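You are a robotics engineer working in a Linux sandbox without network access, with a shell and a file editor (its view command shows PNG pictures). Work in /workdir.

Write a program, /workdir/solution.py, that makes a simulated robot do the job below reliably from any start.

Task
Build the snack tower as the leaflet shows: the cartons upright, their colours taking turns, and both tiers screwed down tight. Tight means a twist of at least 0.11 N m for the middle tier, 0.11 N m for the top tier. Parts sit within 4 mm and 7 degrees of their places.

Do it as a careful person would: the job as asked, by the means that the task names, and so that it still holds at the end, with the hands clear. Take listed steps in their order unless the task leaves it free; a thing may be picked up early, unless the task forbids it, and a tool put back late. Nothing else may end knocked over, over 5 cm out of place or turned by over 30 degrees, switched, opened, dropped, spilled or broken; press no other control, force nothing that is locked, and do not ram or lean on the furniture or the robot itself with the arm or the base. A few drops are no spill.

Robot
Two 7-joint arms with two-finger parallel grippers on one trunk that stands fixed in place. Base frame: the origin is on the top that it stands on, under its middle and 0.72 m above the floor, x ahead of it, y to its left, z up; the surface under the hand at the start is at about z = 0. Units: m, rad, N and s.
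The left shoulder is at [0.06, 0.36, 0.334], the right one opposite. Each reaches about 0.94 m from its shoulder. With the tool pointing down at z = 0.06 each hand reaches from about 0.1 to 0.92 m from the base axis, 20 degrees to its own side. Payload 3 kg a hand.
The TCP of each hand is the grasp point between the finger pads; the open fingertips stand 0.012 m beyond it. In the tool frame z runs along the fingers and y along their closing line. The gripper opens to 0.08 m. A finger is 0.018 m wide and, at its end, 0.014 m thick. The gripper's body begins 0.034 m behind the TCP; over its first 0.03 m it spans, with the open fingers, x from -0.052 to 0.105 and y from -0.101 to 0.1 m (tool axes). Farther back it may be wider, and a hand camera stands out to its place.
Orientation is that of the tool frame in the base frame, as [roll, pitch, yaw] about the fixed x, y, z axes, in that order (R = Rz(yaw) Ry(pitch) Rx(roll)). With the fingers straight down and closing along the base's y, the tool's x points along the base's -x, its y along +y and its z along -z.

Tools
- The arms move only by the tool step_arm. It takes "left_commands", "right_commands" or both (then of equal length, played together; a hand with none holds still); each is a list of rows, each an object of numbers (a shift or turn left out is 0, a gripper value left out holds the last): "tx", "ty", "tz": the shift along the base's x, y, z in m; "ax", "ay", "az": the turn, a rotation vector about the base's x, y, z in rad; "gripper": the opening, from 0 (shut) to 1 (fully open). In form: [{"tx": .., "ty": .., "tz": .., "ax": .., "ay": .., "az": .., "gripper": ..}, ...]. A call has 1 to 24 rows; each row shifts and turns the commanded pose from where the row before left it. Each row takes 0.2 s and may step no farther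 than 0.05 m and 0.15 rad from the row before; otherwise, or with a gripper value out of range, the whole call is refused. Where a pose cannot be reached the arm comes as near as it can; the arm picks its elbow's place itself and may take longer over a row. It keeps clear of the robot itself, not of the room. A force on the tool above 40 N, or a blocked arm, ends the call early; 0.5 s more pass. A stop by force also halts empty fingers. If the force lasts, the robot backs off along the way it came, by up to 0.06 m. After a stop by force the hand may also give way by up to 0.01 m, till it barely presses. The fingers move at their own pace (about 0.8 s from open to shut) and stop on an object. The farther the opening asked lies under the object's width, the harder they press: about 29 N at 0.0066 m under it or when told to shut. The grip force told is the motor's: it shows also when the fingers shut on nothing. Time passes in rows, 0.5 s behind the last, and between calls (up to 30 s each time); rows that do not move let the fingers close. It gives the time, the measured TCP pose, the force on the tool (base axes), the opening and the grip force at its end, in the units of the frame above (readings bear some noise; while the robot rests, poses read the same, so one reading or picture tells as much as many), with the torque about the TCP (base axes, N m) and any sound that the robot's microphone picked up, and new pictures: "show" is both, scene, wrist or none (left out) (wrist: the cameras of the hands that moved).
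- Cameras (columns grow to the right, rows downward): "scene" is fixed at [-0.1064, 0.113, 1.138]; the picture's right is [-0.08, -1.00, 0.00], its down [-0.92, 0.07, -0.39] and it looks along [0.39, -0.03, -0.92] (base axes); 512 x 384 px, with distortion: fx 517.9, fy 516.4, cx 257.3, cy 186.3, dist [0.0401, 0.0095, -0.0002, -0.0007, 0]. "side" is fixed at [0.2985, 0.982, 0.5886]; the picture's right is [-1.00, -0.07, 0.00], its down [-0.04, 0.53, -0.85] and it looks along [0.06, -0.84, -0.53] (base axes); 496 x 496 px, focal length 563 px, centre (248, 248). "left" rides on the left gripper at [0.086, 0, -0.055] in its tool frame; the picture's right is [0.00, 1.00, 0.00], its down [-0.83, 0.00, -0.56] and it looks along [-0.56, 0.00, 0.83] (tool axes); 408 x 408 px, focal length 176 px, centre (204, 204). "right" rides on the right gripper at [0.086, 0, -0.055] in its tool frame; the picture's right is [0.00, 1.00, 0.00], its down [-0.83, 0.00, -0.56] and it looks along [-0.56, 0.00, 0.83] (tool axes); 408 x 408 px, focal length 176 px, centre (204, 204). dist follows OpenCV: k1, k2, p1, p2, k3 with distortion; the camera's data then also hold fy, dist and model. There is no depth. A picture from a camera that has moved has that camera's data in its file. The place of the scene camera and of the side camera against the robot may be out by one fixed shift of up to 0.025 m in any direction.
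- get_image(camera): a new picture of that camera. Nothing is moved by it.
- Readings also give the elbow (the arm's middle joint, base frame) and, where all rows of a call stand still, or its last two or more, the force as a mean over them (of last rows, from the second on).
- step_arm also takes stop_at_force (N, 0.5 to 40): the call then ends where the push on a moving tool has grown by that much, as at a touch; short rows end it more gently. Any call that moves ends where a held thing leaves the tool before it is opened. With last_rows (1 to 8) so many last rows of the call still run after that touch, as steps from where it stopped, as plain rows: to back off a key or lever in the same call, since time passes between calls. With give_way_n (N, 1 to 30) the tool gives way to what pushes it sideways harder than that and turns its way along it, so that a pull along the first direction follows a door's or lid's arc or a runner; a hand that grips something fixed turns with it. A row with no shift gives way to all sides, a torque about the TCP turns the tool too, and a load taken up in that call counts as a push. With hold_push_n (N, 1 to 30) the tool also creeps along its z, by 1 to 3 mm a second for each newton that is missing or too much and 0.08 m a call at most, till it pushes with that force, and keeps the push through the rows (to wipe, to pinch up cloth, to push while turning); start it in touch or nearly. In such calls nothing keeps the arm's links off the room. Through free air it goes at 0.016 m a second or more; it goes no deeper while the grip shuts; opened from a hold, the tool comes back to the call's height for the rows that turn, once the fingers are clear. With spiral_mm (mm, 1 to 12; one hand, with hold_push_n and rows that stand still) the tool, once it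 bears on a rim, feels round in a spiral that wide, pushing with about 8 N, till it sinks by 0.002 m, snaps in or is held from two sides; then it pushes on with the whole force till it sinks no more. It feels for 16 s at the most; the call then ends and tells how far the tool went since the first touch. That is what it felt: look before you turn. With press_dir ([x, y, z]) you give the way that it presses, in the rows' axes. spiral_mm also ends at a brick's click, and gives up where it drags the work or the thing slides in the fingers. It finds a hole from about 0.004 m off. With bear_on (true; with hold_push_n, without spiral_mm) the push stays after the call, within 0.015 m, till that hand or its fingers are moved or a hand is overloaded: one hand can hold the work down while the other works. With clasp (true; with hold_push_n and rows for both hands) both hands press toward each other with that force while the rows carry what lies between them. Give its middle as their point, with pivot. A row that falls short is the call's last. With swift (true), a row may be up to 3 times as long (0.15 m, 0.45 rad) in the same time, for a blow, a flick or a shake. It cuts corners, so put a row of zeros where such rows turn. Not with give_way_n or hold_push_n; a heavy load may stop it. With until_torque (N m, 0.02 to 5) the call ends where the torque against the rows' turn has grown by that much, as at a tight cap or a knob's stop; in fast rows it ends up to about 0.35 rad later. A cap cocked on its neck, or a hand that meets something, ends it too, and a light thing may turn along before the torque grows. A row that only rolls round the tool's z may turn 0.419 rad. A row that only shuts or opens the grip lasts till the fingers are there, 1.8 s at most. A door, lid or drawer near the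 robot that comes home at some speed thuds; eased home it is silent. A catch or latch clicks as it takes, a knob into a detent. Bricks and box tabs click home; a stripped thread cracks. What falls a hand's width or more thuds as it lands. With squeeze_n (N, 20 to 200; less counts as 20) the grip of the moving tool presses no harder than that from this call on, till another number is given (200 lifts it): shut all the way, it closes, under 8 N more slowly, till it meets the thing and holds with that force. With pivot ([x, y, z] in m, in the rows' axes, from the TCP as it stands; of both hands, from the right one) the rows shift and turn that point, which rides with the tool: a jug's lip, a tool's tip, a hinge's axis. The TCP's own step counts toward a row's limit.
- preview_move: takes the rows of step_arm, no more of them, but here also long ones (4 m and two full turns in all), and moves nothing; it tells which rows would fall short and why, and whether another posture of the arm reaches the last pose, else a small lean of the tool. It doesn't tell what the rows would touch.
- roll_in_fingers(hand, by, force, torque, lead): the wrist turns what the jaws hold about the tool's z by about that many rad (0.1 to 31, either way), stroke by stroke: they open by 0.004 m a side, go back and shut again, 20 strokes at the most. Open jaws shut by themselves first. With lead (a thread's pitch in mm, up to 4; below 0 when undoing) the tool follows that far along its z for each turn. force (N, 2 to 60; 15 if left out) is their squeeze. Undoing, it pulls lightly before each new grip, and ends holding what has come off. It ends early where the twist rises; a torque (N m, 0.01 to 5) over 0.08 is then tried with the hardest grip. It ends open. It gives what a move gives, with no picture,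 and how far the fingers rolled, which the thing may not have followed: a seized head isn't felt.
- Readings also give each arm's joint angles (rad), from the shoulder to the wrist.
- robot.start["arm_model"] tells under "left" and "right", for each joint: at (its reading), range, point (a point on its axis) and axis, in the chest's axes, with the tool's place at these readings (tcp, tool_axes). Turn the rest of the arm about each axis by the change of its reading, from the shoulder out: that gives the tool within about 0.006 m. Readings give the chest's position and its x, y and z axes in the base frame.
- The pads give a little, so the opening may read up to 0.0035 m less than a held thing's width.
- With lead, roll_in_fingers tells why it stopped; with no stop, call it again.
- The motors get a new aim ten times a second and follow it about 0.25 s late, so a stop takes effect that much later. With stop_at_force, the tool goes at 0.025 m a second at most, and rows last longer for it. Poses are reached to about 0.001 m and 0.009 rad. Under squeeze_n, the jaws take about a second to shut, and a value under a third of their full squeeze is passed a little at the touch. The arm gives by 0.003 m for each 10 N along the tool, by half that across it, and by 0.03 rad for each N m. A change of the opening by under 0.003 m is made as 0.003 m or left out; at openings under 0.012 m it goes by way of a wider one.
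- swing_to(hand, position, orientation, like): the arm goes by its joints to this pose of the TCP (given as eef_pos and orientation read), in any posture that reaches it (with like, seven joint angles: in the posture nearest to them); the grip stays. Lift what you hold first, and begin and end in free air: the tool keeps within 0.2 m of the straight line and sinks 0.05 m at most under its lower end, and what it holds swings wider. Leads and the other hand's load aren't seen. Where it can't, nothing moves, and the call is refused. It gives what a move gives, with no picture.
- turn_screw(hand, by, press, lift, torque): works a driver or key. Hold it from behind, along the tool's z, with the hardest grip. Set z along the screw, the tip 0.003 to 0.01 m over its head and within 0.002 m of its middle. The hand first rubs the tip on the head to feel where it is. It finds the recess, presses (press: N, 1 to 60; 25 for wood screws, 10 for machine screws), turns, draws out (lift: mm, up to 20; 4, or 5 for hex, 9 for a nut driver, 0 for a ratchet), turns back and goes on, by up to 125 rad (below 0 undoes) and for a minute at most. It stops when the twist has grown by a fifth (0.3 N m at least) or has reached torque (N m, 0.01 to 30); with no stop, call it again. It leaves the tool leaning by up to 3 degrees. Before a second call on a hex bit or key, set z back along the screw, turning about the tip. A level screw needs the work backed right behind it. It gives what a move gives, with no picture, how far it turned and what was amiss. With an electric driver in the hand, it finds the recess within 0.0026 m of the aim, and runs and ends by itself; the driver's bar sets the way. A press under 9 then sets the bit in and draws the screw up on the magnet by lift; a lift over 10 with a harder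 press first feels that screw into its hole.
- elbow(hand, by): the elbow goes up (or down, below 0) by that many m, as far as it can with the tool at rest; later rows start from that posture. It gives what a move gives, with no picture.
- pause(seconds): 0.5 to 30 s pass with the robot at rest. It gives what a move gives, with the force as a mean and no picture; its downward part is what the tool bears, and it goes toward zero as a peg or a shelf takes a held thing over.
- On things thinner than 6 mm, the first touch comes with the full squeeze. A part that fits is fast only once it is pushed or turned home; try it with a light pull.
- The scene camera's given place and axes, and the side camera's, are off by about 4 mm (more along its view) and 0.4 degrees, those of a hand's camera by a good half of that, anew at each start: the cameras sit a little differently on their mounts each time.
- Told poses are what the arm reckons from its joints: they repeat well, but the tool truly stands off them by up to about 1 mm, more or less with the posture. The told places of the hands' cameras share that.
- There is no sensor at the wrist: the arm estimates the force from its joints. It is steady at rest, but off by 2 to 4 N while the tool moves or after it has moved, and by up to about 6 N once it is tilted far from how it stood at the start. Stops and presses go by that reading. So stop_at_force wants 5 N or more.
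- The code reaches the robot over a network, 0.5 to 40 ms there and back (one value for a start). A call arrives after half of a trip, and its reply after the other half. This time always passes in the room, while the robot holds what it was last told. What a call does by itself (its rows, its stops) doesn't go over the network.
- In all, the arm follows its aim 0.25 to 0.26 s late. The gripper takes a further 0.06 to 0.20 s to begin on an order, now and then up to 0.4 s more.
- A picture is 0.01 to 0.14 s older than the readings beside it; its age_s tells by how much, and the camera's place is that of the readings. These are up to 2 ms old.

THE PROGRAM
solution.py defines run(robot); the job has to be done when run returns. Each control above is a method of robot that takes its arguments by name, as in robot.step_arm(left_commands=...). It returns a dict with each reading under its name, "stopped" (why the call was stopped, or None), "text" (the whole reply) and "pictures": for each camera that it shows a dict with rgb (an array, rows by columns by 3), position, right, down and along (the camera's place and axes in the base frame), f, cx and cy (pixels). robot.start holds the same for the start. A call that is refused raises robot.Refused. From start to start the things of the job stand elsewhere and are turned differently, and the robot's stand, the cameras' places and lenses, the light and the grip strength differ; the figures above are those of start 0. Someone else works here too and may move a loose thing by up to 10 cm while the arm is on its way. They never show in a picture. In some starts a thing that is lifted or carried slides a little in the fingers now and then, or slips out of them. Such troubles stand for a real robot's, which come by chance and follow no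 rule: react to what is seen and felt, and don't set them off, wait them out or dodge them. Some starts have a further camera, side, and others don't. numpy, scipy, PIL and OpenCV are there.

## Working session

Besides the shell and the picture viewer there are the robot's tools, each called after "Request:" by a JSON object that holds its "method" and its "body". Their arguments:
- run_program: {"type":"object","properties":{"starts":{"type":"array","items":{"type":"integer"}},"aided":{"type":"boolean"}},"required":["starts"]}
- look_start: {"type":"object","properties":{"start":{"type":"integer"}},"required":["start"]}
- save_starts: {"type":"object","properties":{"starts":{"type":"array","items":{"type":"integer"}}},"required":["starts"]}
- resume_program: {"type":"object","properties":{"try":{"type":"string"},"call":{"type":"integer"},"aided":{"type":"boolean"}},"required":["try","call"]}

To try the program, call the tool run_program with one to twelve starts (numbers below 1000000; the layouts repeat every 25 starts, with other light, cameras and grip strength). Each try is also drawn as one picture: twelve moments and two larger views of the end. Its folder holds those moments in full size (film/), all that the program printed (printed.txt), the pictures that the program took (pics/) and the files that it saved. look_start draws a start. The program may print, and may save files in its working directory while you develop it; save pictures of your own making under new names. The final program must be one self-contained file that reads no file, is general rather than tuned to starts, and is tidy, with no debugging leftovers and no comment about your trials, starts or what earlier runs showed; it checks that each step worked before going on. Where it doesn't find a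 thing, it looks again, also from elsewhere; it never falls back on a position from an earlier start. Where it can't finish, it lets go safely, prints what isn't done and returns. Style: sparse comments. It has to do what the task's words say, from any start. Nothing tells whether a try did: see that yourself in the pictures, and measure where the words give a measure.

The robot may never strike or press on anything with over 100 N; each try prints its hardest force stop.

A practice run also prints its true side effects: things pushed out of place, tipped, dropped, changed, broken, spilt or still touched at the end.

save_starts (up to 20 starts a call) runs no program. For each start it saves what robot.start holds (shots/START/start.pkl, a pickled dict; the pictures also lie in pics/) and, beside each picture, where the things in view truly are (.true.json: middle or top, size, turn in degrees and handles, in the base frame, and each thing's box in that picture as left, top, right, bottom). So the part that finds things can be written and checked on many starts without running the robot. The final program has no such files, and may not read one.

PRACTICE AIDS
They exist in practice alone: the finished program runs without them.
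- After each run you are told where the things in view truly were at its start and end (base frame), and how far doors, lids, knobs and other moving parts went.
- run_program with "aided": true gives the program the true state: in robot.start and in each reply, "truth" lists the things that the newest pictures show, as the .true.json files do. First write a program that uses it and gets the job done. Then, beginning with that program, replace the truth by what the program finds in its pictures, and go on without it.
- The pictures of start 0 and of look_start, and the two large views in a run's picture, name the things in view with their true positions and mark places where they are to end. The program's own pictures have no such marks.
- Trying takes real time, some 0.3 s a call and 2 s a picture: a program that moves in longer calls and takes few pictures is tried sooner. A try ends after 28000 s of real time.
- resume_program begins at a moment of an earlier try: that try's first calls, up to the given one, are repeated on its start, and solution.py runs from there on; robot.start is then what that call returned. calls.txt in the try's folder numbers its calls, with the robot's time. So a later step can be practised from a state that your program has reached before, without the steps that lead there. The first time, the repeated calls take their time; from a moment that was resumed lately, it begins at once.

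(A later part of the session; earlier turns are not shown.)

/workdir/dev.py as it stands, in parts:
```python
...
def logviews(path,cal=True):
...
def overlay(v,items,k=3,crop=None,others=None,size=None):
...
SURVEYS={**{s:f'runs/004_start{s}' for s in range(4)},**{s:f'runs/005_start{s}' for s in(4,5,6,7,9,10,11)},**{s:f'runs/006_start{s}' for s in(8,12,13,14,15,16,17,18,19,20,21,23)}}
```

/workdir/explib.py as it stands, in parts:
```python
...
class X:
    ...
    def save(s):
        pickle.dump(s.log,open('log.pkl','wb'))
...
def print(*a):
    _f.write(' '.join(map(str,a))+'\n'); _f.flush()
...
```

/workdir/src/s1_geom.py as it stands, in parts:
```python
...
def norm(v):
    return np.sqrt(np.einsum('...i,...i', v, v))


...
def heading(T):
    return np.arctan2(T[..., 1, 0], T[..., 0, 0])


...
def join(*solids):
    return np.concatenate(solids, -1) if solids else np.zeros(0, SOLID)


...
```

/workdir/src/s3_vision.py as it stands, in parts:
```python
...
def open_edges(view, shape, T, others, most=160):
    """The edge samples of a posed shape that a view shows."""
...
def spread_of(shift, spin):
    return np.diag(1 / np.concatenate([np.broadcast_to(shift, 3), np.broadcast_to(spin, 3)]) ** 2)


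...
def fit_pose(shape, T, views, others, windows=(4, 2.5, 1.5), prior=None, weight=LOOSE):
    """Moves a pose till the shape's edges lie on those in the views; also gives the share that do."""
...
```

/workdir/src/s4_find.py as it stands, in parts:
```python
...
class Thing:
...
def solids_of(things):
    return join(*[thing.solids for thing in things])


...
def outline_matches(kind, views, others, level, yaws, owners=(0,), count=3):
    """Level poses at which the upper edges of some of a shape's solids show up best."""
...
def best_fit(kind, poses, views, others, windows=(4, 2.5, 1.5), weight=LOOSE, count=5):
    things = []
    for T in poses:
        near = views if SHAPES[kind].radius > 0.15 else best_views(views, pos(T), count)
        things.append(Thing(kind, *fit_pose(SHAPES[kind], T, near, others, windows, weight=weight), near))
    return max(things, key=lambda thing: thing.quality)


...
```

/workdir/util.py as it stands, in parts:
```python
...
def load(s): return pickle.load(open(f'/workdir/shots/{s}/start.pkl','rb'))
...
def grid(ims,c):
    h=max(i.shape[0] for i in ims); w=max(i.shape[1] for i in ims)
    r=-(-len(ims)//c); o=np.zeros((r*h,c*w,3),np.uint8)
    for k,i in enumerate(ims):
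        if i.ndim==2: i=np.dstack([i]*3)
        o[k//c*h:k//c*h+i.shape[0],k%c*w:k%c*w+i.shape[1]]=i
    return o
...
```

View /workdir/v/a.png

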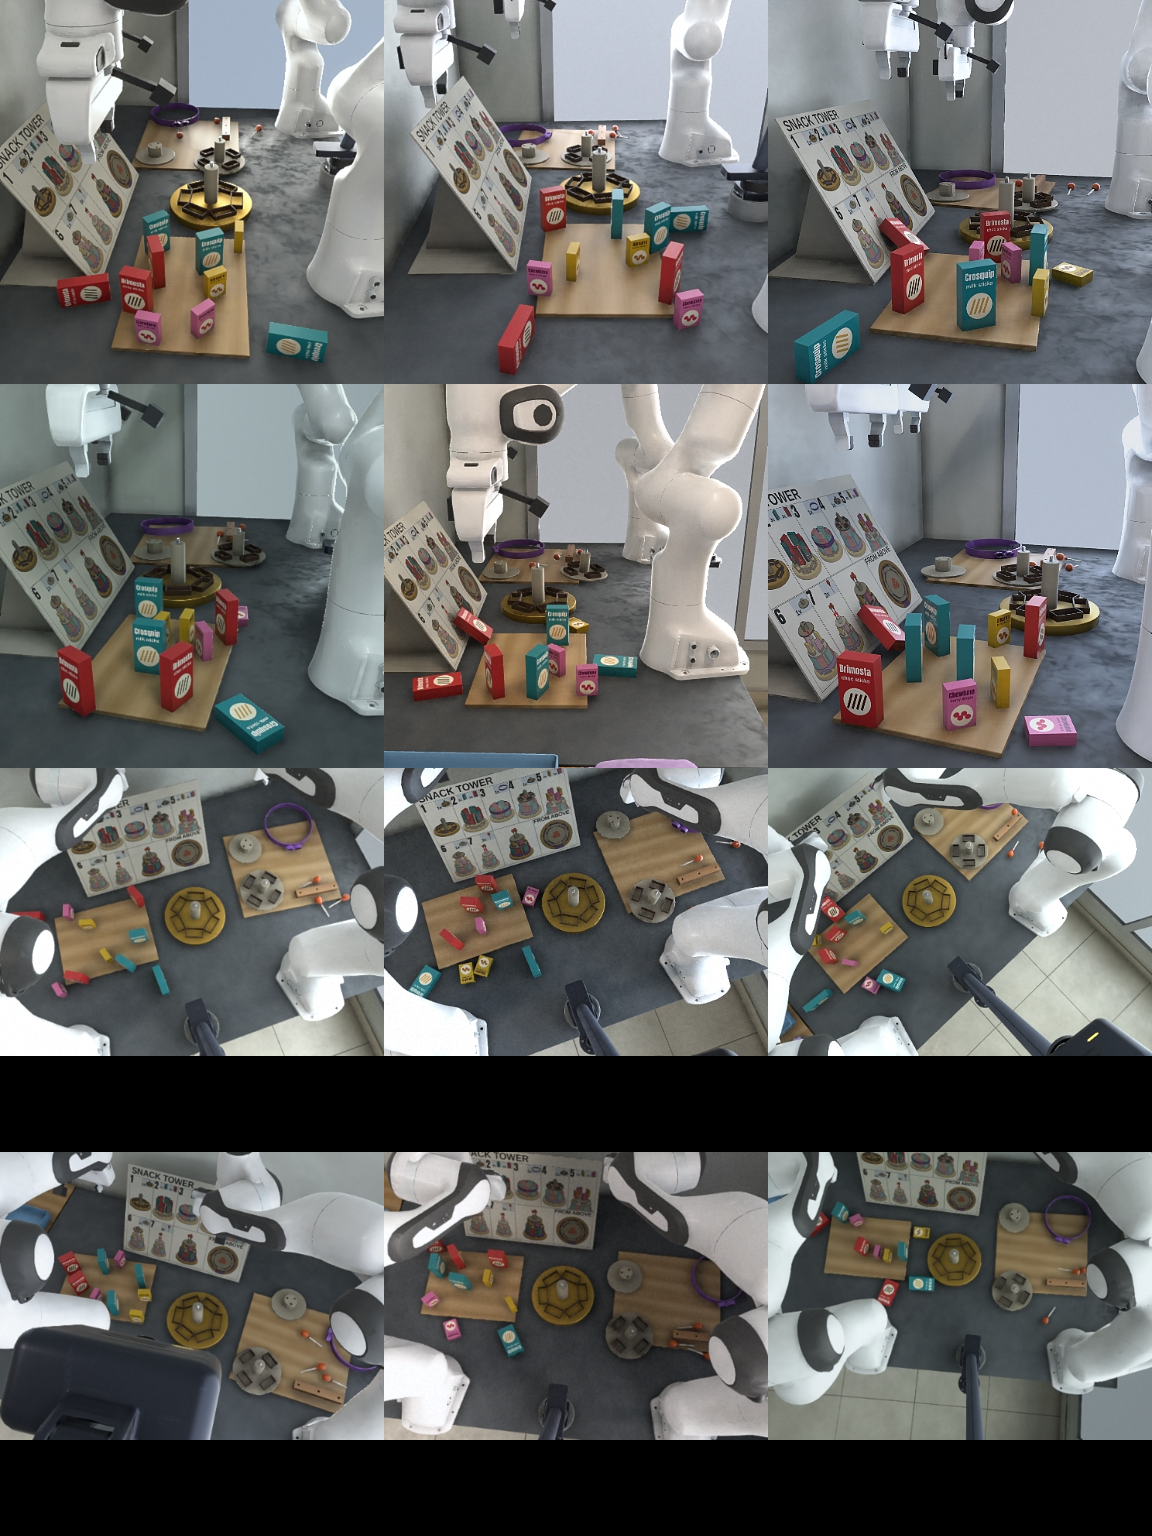

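```bash
cd /workdir && cat > t2.py <<'E'
from dev import *
ims=[]
for s in sorted(SURVEYS):
    W=[Thing(k,T) for k,T in pickle.load(open(f'worlds/{s}.pkl','rb'))]
    print(s,'leaflet',pos(W[0].T)[:2].round(3),round(heading(W[0].T)/DEG),'edge',W[8].T[1,3].round(3),'holder',pos(W[5].T)[:2].round(2),'pb',pos(W[6].T)[:2].round(2),'cb',pos(W[7].T)[:2].round(2))
s=12
W=[Thing(k,T) for k,T in pickle.load(open(f'worlds/{s}.pkl','rb'))]; V=logviews(SURVEYS[s])
for v,T in zip(V,pickle.load(open(f'worlds/cam{s}.pkl','rb'))): v.T=T
save('a',grid([overlay(V[i],[(t.shape,t.T) for t in W],1) for i in (1,3,9)],3))
E
export OMP_NUM_THREADS=1; python t2.py
```

```text
0 leaflet [0.52 0.21] 0 edge 0.706 holder [ 0.29 -0.29] pb [ 0.4 -0.2] cb [0.36 0.41]
1 leaflet [0.501 0.005] -2 edge 0.509 holder [ 0.28 -0.5 ] pb [ 0.4  -0.43] cb [0.35 0.2 ]
2 leaflet [ 0.522 -0.008] 1 edge 0.51 holder [ 0.31 -0.51] pb [ 0.43 -0.43] cb [0.36 0.2 ]
3 leaflet [0.523 0.161] 0 edge 0.661 holder [ 0.3  -0.34] pb [ 0.41 -0.25] cb [0.38 0.36]
4 leaflet [0.515 0.229] 2 edge 0.704 holder [ 0.31 -0.32] pb [ 0.42 -0.24] cb [0.36 0.41]
5 leaflet [0.517 0.202] 1 edge 0.611 holder [ 0.3  -0.39] pb [ 0.41 -0.3 ] cb [0.36 0.31]
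6 leaflet [0.501 0.038] -1 edge 0.509 holder [ 0.27 -0.49] pb [ 0.38 -0.39] cb [0.36 0.21]
7 leaflet [0.521 0.011] 0 edge 0.51 holder [ 0.31 -0.49] pb [ 0.41 -0.4 ] cb [0.36 0.21]
8 leaflet [0.511 0.176] -1 edge 0.609 holder [ 0.31 -0.4 ] pb [ 0.42 -0.31] cb [0.34 0.3 ]
9 leaflet [0.514 0.134] 1 edge 0.605 holder [ 0.34 -0.38] pb [ 0.45 -0.3 ] cb [0.36 0.31]
10 leaflet [0.513 0.012] -3 edge 0.507 holder [ 0.28 -0.52] pb [ 0.39 -0.43] cb [0.35 0.22]
11 leaflet [0.526 0.183] 0 edge 0.609 holder [ 0.27 -0.39] pb [ 0.38 -0.3 ] cb [0.36 0.34]
12 leaflet [ 0.509 -0.243] -3 edge 0.709 holder [ 0.27 -0.29] pb [ 0.38 -0.2 ] cb [0.34 0.41]
13 leaflet [0.523 0.225] -2 edge 0.706 holder [ 0.29 -0.31] pb [ 0.4  -0.22] cb [0.36 0.41]
14 leaflet [0.528 0.136] 0 edge 0.61 holder [ 0.31 -0.42] pb [ 0.41 -0.31] cb [0.36 0.31]
15 leaflet [0.515 0.221] 2 edge 0.71 holder [ 0.26 -0.29] pb [ 0.37 -0.2 ] cb [0.35 0.4 ]
16 leaflet [0.524 0.101] -1 edge 0.606 holder [ 0.27 -0.39] pb [ 0.38 -0.3 ] cb [0.36 0.31]
17 leaflet [0.524 0.133] 1 edge 0.609 holder [ 0.26 -0.38] pb [ 0.37 -0.3 ] cb [0.36 0.3 ]
18 leaflet [ 0.516 -0.   ] 0 edge 0.509 holder [ 0.27 -0.49] pb [ 0.38 -0.4 ] cb [0.36 0.22]
19 leaflet [0.527 0.181] 0 edge 0.658 holder [ 0.29 -0.35] pb [ 0.39 -0.26] cb [0.33 0.39]
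20 leaflet [0.508 0.174] 0 edge 0.605 holder [ 0.26 -0.38] pb [ 0.39 -0.31] cb [0.35 0.3 ]
21 leaflet [0.469 0.176] -1 edge 0.654 holder [ 0.28 -0.35] pb [ 0.38 -0.25] cb [0.32 0.36]
23 leaflet [0.505 0.201] 0 edge 0.706 holder [ 0.27 -0.3 ] pb [ 0.38 -0.22] cb [0.36 0.4 ]
```

View /workdir/v/a.png

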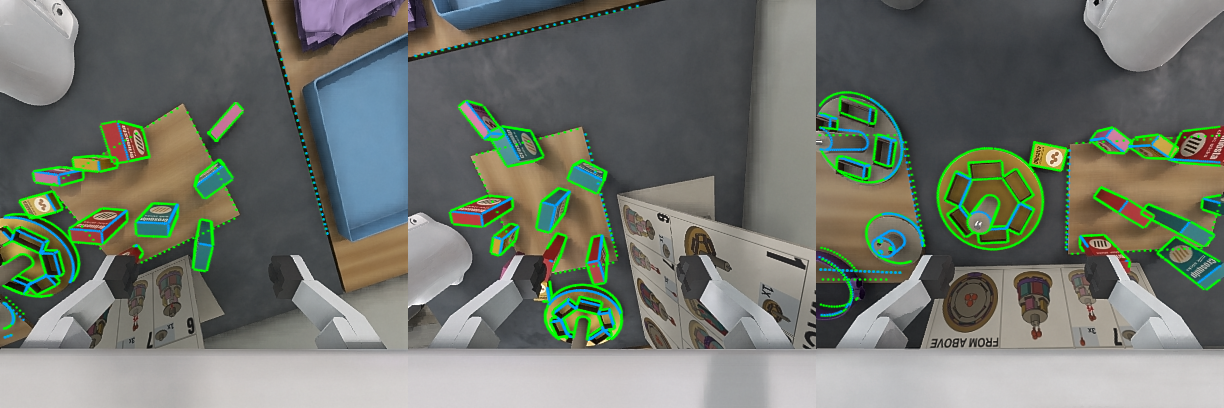

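```bash
cd /workdir && cat > t2.py <<'E'
from dev import *
for s in [int(a) for a in sys.argv[1:]]:
    W=[Thing(k,T) for k,T in pickle.load(open(f'worlds/{s}.pkl','rb'))]; V=logviews(SURVEYS[s])
    o=[]
    for others in (join(),solids_of(W[1:9])):
        P=outline_matches('leaflet', V, others, 0, np.arange(-21, 22, 1.5) * DEG, count=3)
        o+=[f"({t.T[0,3]:.3f},{t.T[1,3]:.3f}) {t.quality:.2f}" for T in P for t in [best_fit('leaflet',[T],V,others,(9,5,2.5),LEVEL)]]+['|']
    print(s,*o)
E
export OMP_NUM_THREADS=1; python t2.py 0 1 2 3 4 5 6 7 8 9 10 11 > o1.txt & python t2.py 12 13 14 15 16 17 18 19 20 21 23 > o2.txt; wait; cat o1.txt o2.txt
```

```text
0 (0.520,0.210) 0.91 (0.520,0.210) 0.90 (0.520,0.212) 0.83 | (0.520,0.210) 0.91 (0.520,0.210) 0.90 (0.520,0.212) 0.83 |
1 (0.501,0.005) 0.86 (0.501,0.005) 0.86 (0.503,0.041) 0.64 | (0.501,0.005) 0.86 (0.501,0.005) 0.86 (0.503,0.041) 0.64 |
2 (0.522,-0.008) 0.81 (0.522,-0.008) 0.81 (0.522,0.031) 0.61 | (0.522,-0.008) 0.81 (0.522,-0.008) 0.81 (0.522,0.031) 0.61 |
3 (0.523,0.161) 0.89 (0.523,0.170) 0.73 (0.523,0.161) 0.89 | (0.523,0.161) 0.89 (0.523,0.170) 0.73 (0.523,0.161) 0.89 |
4 (0.515,0.229) 0.79 (0.515,0.229) 0.78 (0.517,0.194) 0.57 | (0.515,0.229) 0.79 (0.515,0.229) 0.78 (0.517,0.194) 0.57 |
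5 (0.517,0.202) 0.81 (0.517,0.202) 0.81 (0.517,0.236) 0.60 | (0.517,0.202) 0.81 (0.517,0.202) 0.81 (0.517,0.236) 0.60 |
6 (0.501,0.038) 0.85 (0.501,0.038) 0.84 (0.501,0.038) 0.84 | (0.501,0.038) 0.85 (0.501,0.038) 0.84 (0.501,0.038) 0.84 |
7 (0.521,0.011) 0.77 (0.521,-0.003) 0.62 (0.521,-0.043) 0.61 | (0.521,0.011) 0.77 (0.521,-0.003) 0.62 (0.521,-0.023) 0.62 |
8 (0.511,0.176) 0.88 (0.511,0.176) 0.89 (0.511,0.164) 0.68 | (0.511,0.176) 0.88 (0.511,0.176) 0.89 (0.511,0.164) 0.68 |
9 (0.514,0.134) 0.79 (0.515,0.096) 0.59 (0.515,0.114) 0.61 | (0.514,0.134) 0.79 (0.515,0.096) 0.59 (0.515,0.114) 0.61 |
10 (0.513,0.012) 0.88 (0.513,0.012) 0.88 (0.513,0.012) 0.79 | (0.513,0.012) 0.88 (0.513,0.012) 0.88 (0.513,0.012) 0.79 |
11 (0.526,0.183) 0.88 (0.526,0.183) 0.88 (0.526,0.198) 0.70 | (0.526,0.183) 0.88 (0.526,0.183) 0.88 (0.526,0.198) 0.70 |
12 (0.509,-0.243) 0.06 (0.506,-0.206) 0.05 (0.505,-0.157) 0.10 | (0.489,0.213) 0.79 (0.489,0.213) 0.79 (0.489,0.213) 0.79 |
13 (0.523,0.225) 0.88 (0.523,0.225) 0.88 (0.522,0.191) 0.64 | (0.523,0.225) 0.88 (0.523,0.225) 0.88 (0.522,0.191) 0.64 |
14 (0.528,0.136) 0.82 (0.528,0.136) 0.82 (0.528,0.115) 0.63 | (0.528,0.136) 0.82 (0.528,0.136) 0.82 (0.528,0.115) 0.63 |
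15 (0.515,0.221) 0.81 (0.521,0.089) 0.53 (0.515,0.221) 0.80 | (0.515,0.221) 0.81 (0.515,0.221) 0.80 (0.518,0.152) 0.59 |
16 (0.524,0.101) 0.89 (0.524,0.101) 0.89 (0.523,0.063) 0.66 | (0.524,0.101) 0.89 (0.524,0.101) 0.89 (0.524,0.090) 0.71 |
17 (0.524,0.133) 0.83 (0.524,0.133) 0.83 (0.524,0.117) 0.66 | (0.524,0.133) 0.83 (0.524,0.133) 0.83 (0.524,0.117) 0.66 |
18 (0.516,-0.000) 0.83 (0.516,-0.031) 0.66 (0.516,-0.000) 0.83 | (0.516,-0.000) 0.83 (0.516,-0.031) 0.67 (0.516,-0.000) 0.83 |
19 (0.527,0.181) 0.86 (0.527,0.181) 0.86 (0.527,0.189) 0.71 | (0.527,0.181) 0.86 (0.527,0.181) 0.86 (0.527,0.189) 0.71 |
20 (0.508,0.174) 0.90 (0.508,0.174) 0.90 (0.508,0.174) 0.90 | (0.508,0.174) 0.90 (0.508,0.174) 0.90 (0.508,0.174) 0.90 |
21 (0.469,0.176) 0.90 (0.469,0.176) 0.89 (0.469,0.176) 0.90 | (0.469,0.176) 0.90 (0.469,0.176) 0.89 (0.469,0.176) 0.90 |
23 (0.505,0.201) 0.90 (0.505,0.201) 0.90 (0.505,0.201) 0.90 | (0.505,0.201) 0.90 (0.505,0.201) 0.90 (0.505,0.201) 0.90 |
```

```bash
cd /workdir && grep -a "stopped" runs/005_start33/out.txt | sed "s/'orientation.*'ft_force'/F/; s/'gripper_force.*//" | cut -c1-260 | tail -22; tail -30 runs/005_start58/calls.txt | cut -c1-100 | grep -v get_image; python - <<'E'
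import pickle
L=pickle.load(open('/workdir/runs/005_start58/log.pkl','rb'))
print(L[-1]['state']['text'][:900])
E
```

```text
go right 5 [ 0.508 -0.206  0.08 ] err [-2.8  1.7  4.6] [-0.1424 -0.0647 -0.482 ] q [-1.0, 0.85, 1.201, 2.375, -1.066, 0.799, -0.958] t 27.4 1792.5 stopped in row 4 (right hand): the arm was blocked (forearm on something outside); the commanded pose is now the 
go right 7 [ 0.509 -0.197  0.08 ] err [-4.1 -7.4  4.4] [ 0.0141  0.1143 -1.4094] q [-0.997, 0.859, 1.206, 2.37, -1.08, 0.822, -1.066] t 28.8 1794.9 stopped in row 2 (right hand): the arm was blocked (forearm on something outside); the commanded pose is now the
go right 3 [ 0.452 -0.37   0.12 ] err [ 52.6 166.2 -35.6] [0.0893 0.0579 0.3342] q [-0.997, 0.859, 1.208, 2.372, -1.08, 0.82, -1.066] t 29.6 1797.3 stopped in row 1 (right hand): the arm was blocked (forearm on something outside); the commanded pose is now the
2 2.8 s step_arm
3 3.7 s step_arm
4 5.0 s step_arm
5 6.1 s step_arm
6 9.3 s step_arm
7 10.0 s step_arm
9 12.4 s step_arm
11 13.6 s step_arm
12 14.8 s step_arm
13 16.2 s step_arm
14 41.5 s roll_in_fingers
16 58.7 s roll_in_fingers
18 75.9 s roll_in_fingers
20 92.8 s roll_in_fingers
22 110.3 s roll_in_fingers
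24 133.4 s roll_in_fingers
26 152.1 s roll_in_fingers
28 170.8 s roll_in_fingers
30 200.6 s roll_in_fingers
time_s: 200.6
left_eef_pos: [0.3526, 0.216, 0.1995]
left_orientation: [3.138, 0.785, 1.567]
left_ft_force: [0.8, 1.1, 2.5]
left_mean force: [0.85, 1.14, 2.47]
left_torque: [-0.01, 0.04, -0.09]
left_width: 0.0799
left_gripper_force: 0.1
left_joint angles: [0.0, -0.431, 0.175, 2.955, 1.206, 0.929, -2.339]
left_elbow: [0.002, 0.3461, 0.6551]
right_eef_pos: [0.3519, -0.0034, 0.1615]
right_orientation: [-3.14, -0.003, -1.71]
right_ft_force: [-0.5, 0.5, -1.1]
right_mean force: [-0.55, 0.42, -1.21]
right_torque: [-0.16, 0.1, 0.01]
right_width: 0.0462
right_gripper_force: 0.1
right_joint angles: [0.429, 0.047, 0.452, 2.525, -0.044, 0.576, -0.513]
right_elbow: [0.1261, -0.2901, 0.6461]
chest position: [0.0002, 0.0, 0.3339]
chest axes: [[1.0, 0.0, 0.0], [0.0, 1.0, 0.0], [0.0, 0.0, 1.0]]
fingers rolled: 1.78
strokes: 4
stopped: it turns too hard, or the strokes slip, at about 0.43 N m
```

```bash
cd /workdir && cat > t2.py <<'E'
from dev import *
rng=np.random.default_rng(0); R={}
for s in (0,2,5,9,10,13,16,17,19,21):
    W=[Thing(k,T) for k,T in pickle.load(open(f'worlds/{s}.pkl','rb'))]; V=logviews(SURVEYS[s])
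    for v,T in zip(V,pickle.load(open(f'worlds/cam{s}.pkl','rb'))): v.T=T
    for t in W:
        if t.shape.radius>.15: continue
        o=solids_of([u for u in W if u is not t])
        for v in V:
            for absent in (0,1):
                a=rng.uniform(0,6.3); T=at(*(absent*rng.uniform(.015,.1)*np.array([np.cos(a),np.sin(a),0])))@t.T
                if norm(pos(T)-pos(v.T))>.4: continue
                n=len(open_edges(v,t.shape,T,o,most=10000)['p'])/len(t.shape.edges)
                if n<.15: continue
                _,q=fit_pose(t.shape,T,[v],o,(2.5,1.5),weight=spread_of(.0007,.015))
                R.setdefault((t.kind,absent,n>.35),[]).append(q)
for k in sorted(R): print(k,len(R[k]),np.percentile(R[k],[0,2,10,50,90,98,100]).round(2))
E
export OMP_NUM_THREADS=1; python t2.py
```

```text
('base', 0, True) 35 [0.7  0.71 0.75 0.83 0.87 0.88 0.91]
('base', 1, True) 39 [0.05 0.05 0.06 0.08 0.12 0.18 0.2 ]
('holder', 0, True) 29 [0.75 0.76 0.77 0.84 0.88 0.91 0.93]
('holder', 1, True) 31 [0.01 0.01 0.03 0.09 0.23 0.31 0.39]
('hoop', 0, False) 6 [0.75 0.75 0.75 0.83 0.87 0.88 0.88]
('hoop', 0, True) 32 [0.69 0.7  0.74 0.82 0.85 0.86 0.88]
('hoop', 1, False) 4 [0.01 0.01 0.02 0.03 0.08 0.1  0.1 ]
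('hoop', 1, True) 28 [0.01 0.01 0.01 0.04 0.1  0.11 0.12]
('lollipop', 0, False) 1 [0.8 0.8 0.8 0.8 0.8 0.8 0.8]
('lollipop', 0, True) 102 [0.65 0.72 0.75 0.84 0.92 0.93 0.93]
('lollipop', 1, False) 7 [0.   0.   0.   0.06 0.18 0.19 0.19]
('lollipop', 1, True) 83 [0.   0.   0.   0.02 0.16 0.31 0.41]
('middle', 0, True) 44 [0.71 0.72 0.76 0.81 0.85 0.87 0.87]
('middle', 1, True) 45 [0.04 0.04 0.05 0.09 0.13 0.16 0.19]
('pink', 0, False) 1 [0.78 0.78 0.78 0.78 0.78 0.78 0.78]
('pink', 0, True) 75 [0.54 0.6  0.67 0.77 0.85 0.9  0.91]
('pink', 1, False) 6 [0.   0.   0.   0.01 0.1  0.12 0.12]
('pink', 1, True) 67 [0.   0.   0.   0.01 0.13 0.25 0.34]
('red', 0, False) 6 [0.76 0.76 0.76 0.83 0.88 0.92 0.93]
('red', 0, True) 119 [0.67 0.7  0.73 0.85 0.92 0.94 0.95]
('red', 1, False) 10 [0.   0.   0.   0.03 0.15 0.26 0.29]
('red', 1, True) 111 [0.   0.   0.   0.03 0.14 0.39 0.7 ]
('teal', 0, False) 5 [0.78 0.78 0.79 0.83 0.9  0.9  0.91]
('teal', 0, True) 111 [0.62 0.69 0.74 0.85 0.93 0.94 0.95]
('teal', 1, False) 6 [0.01 0.01 0.01 0.1  0.32 0.48 0.52]
('teal', 1, True) 111 [0.   0.   0.   0.04 0.17 0.29 0.4 ]
('top', 0, False) 1 [0.92 0.92 0.92 0.92 0.92 0.92 0.92]
('top', 0, True) 47 [0.84 0.84 0.86 0.88 0.91 0.91 0.92]
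('top', 1, False) 1 [0.07 0.07 0.07 0.07 0.07 0.07 0.07]
('top', 1, True) 39 [0.01 0.01 0.02 0.05 0.1  0.14 0.15]
('yellow', 0, True) 65 [0.56 0.64 0.69 0.77 0.92 0.93 0.93]
('yellow', 1, False) 8 [0.   0.   0.   0.02 0.1  0.11 0.11]
('yellow', 1, True) 59 [0.   0.   0.   0.02 0.1  0.15 0.26]
```

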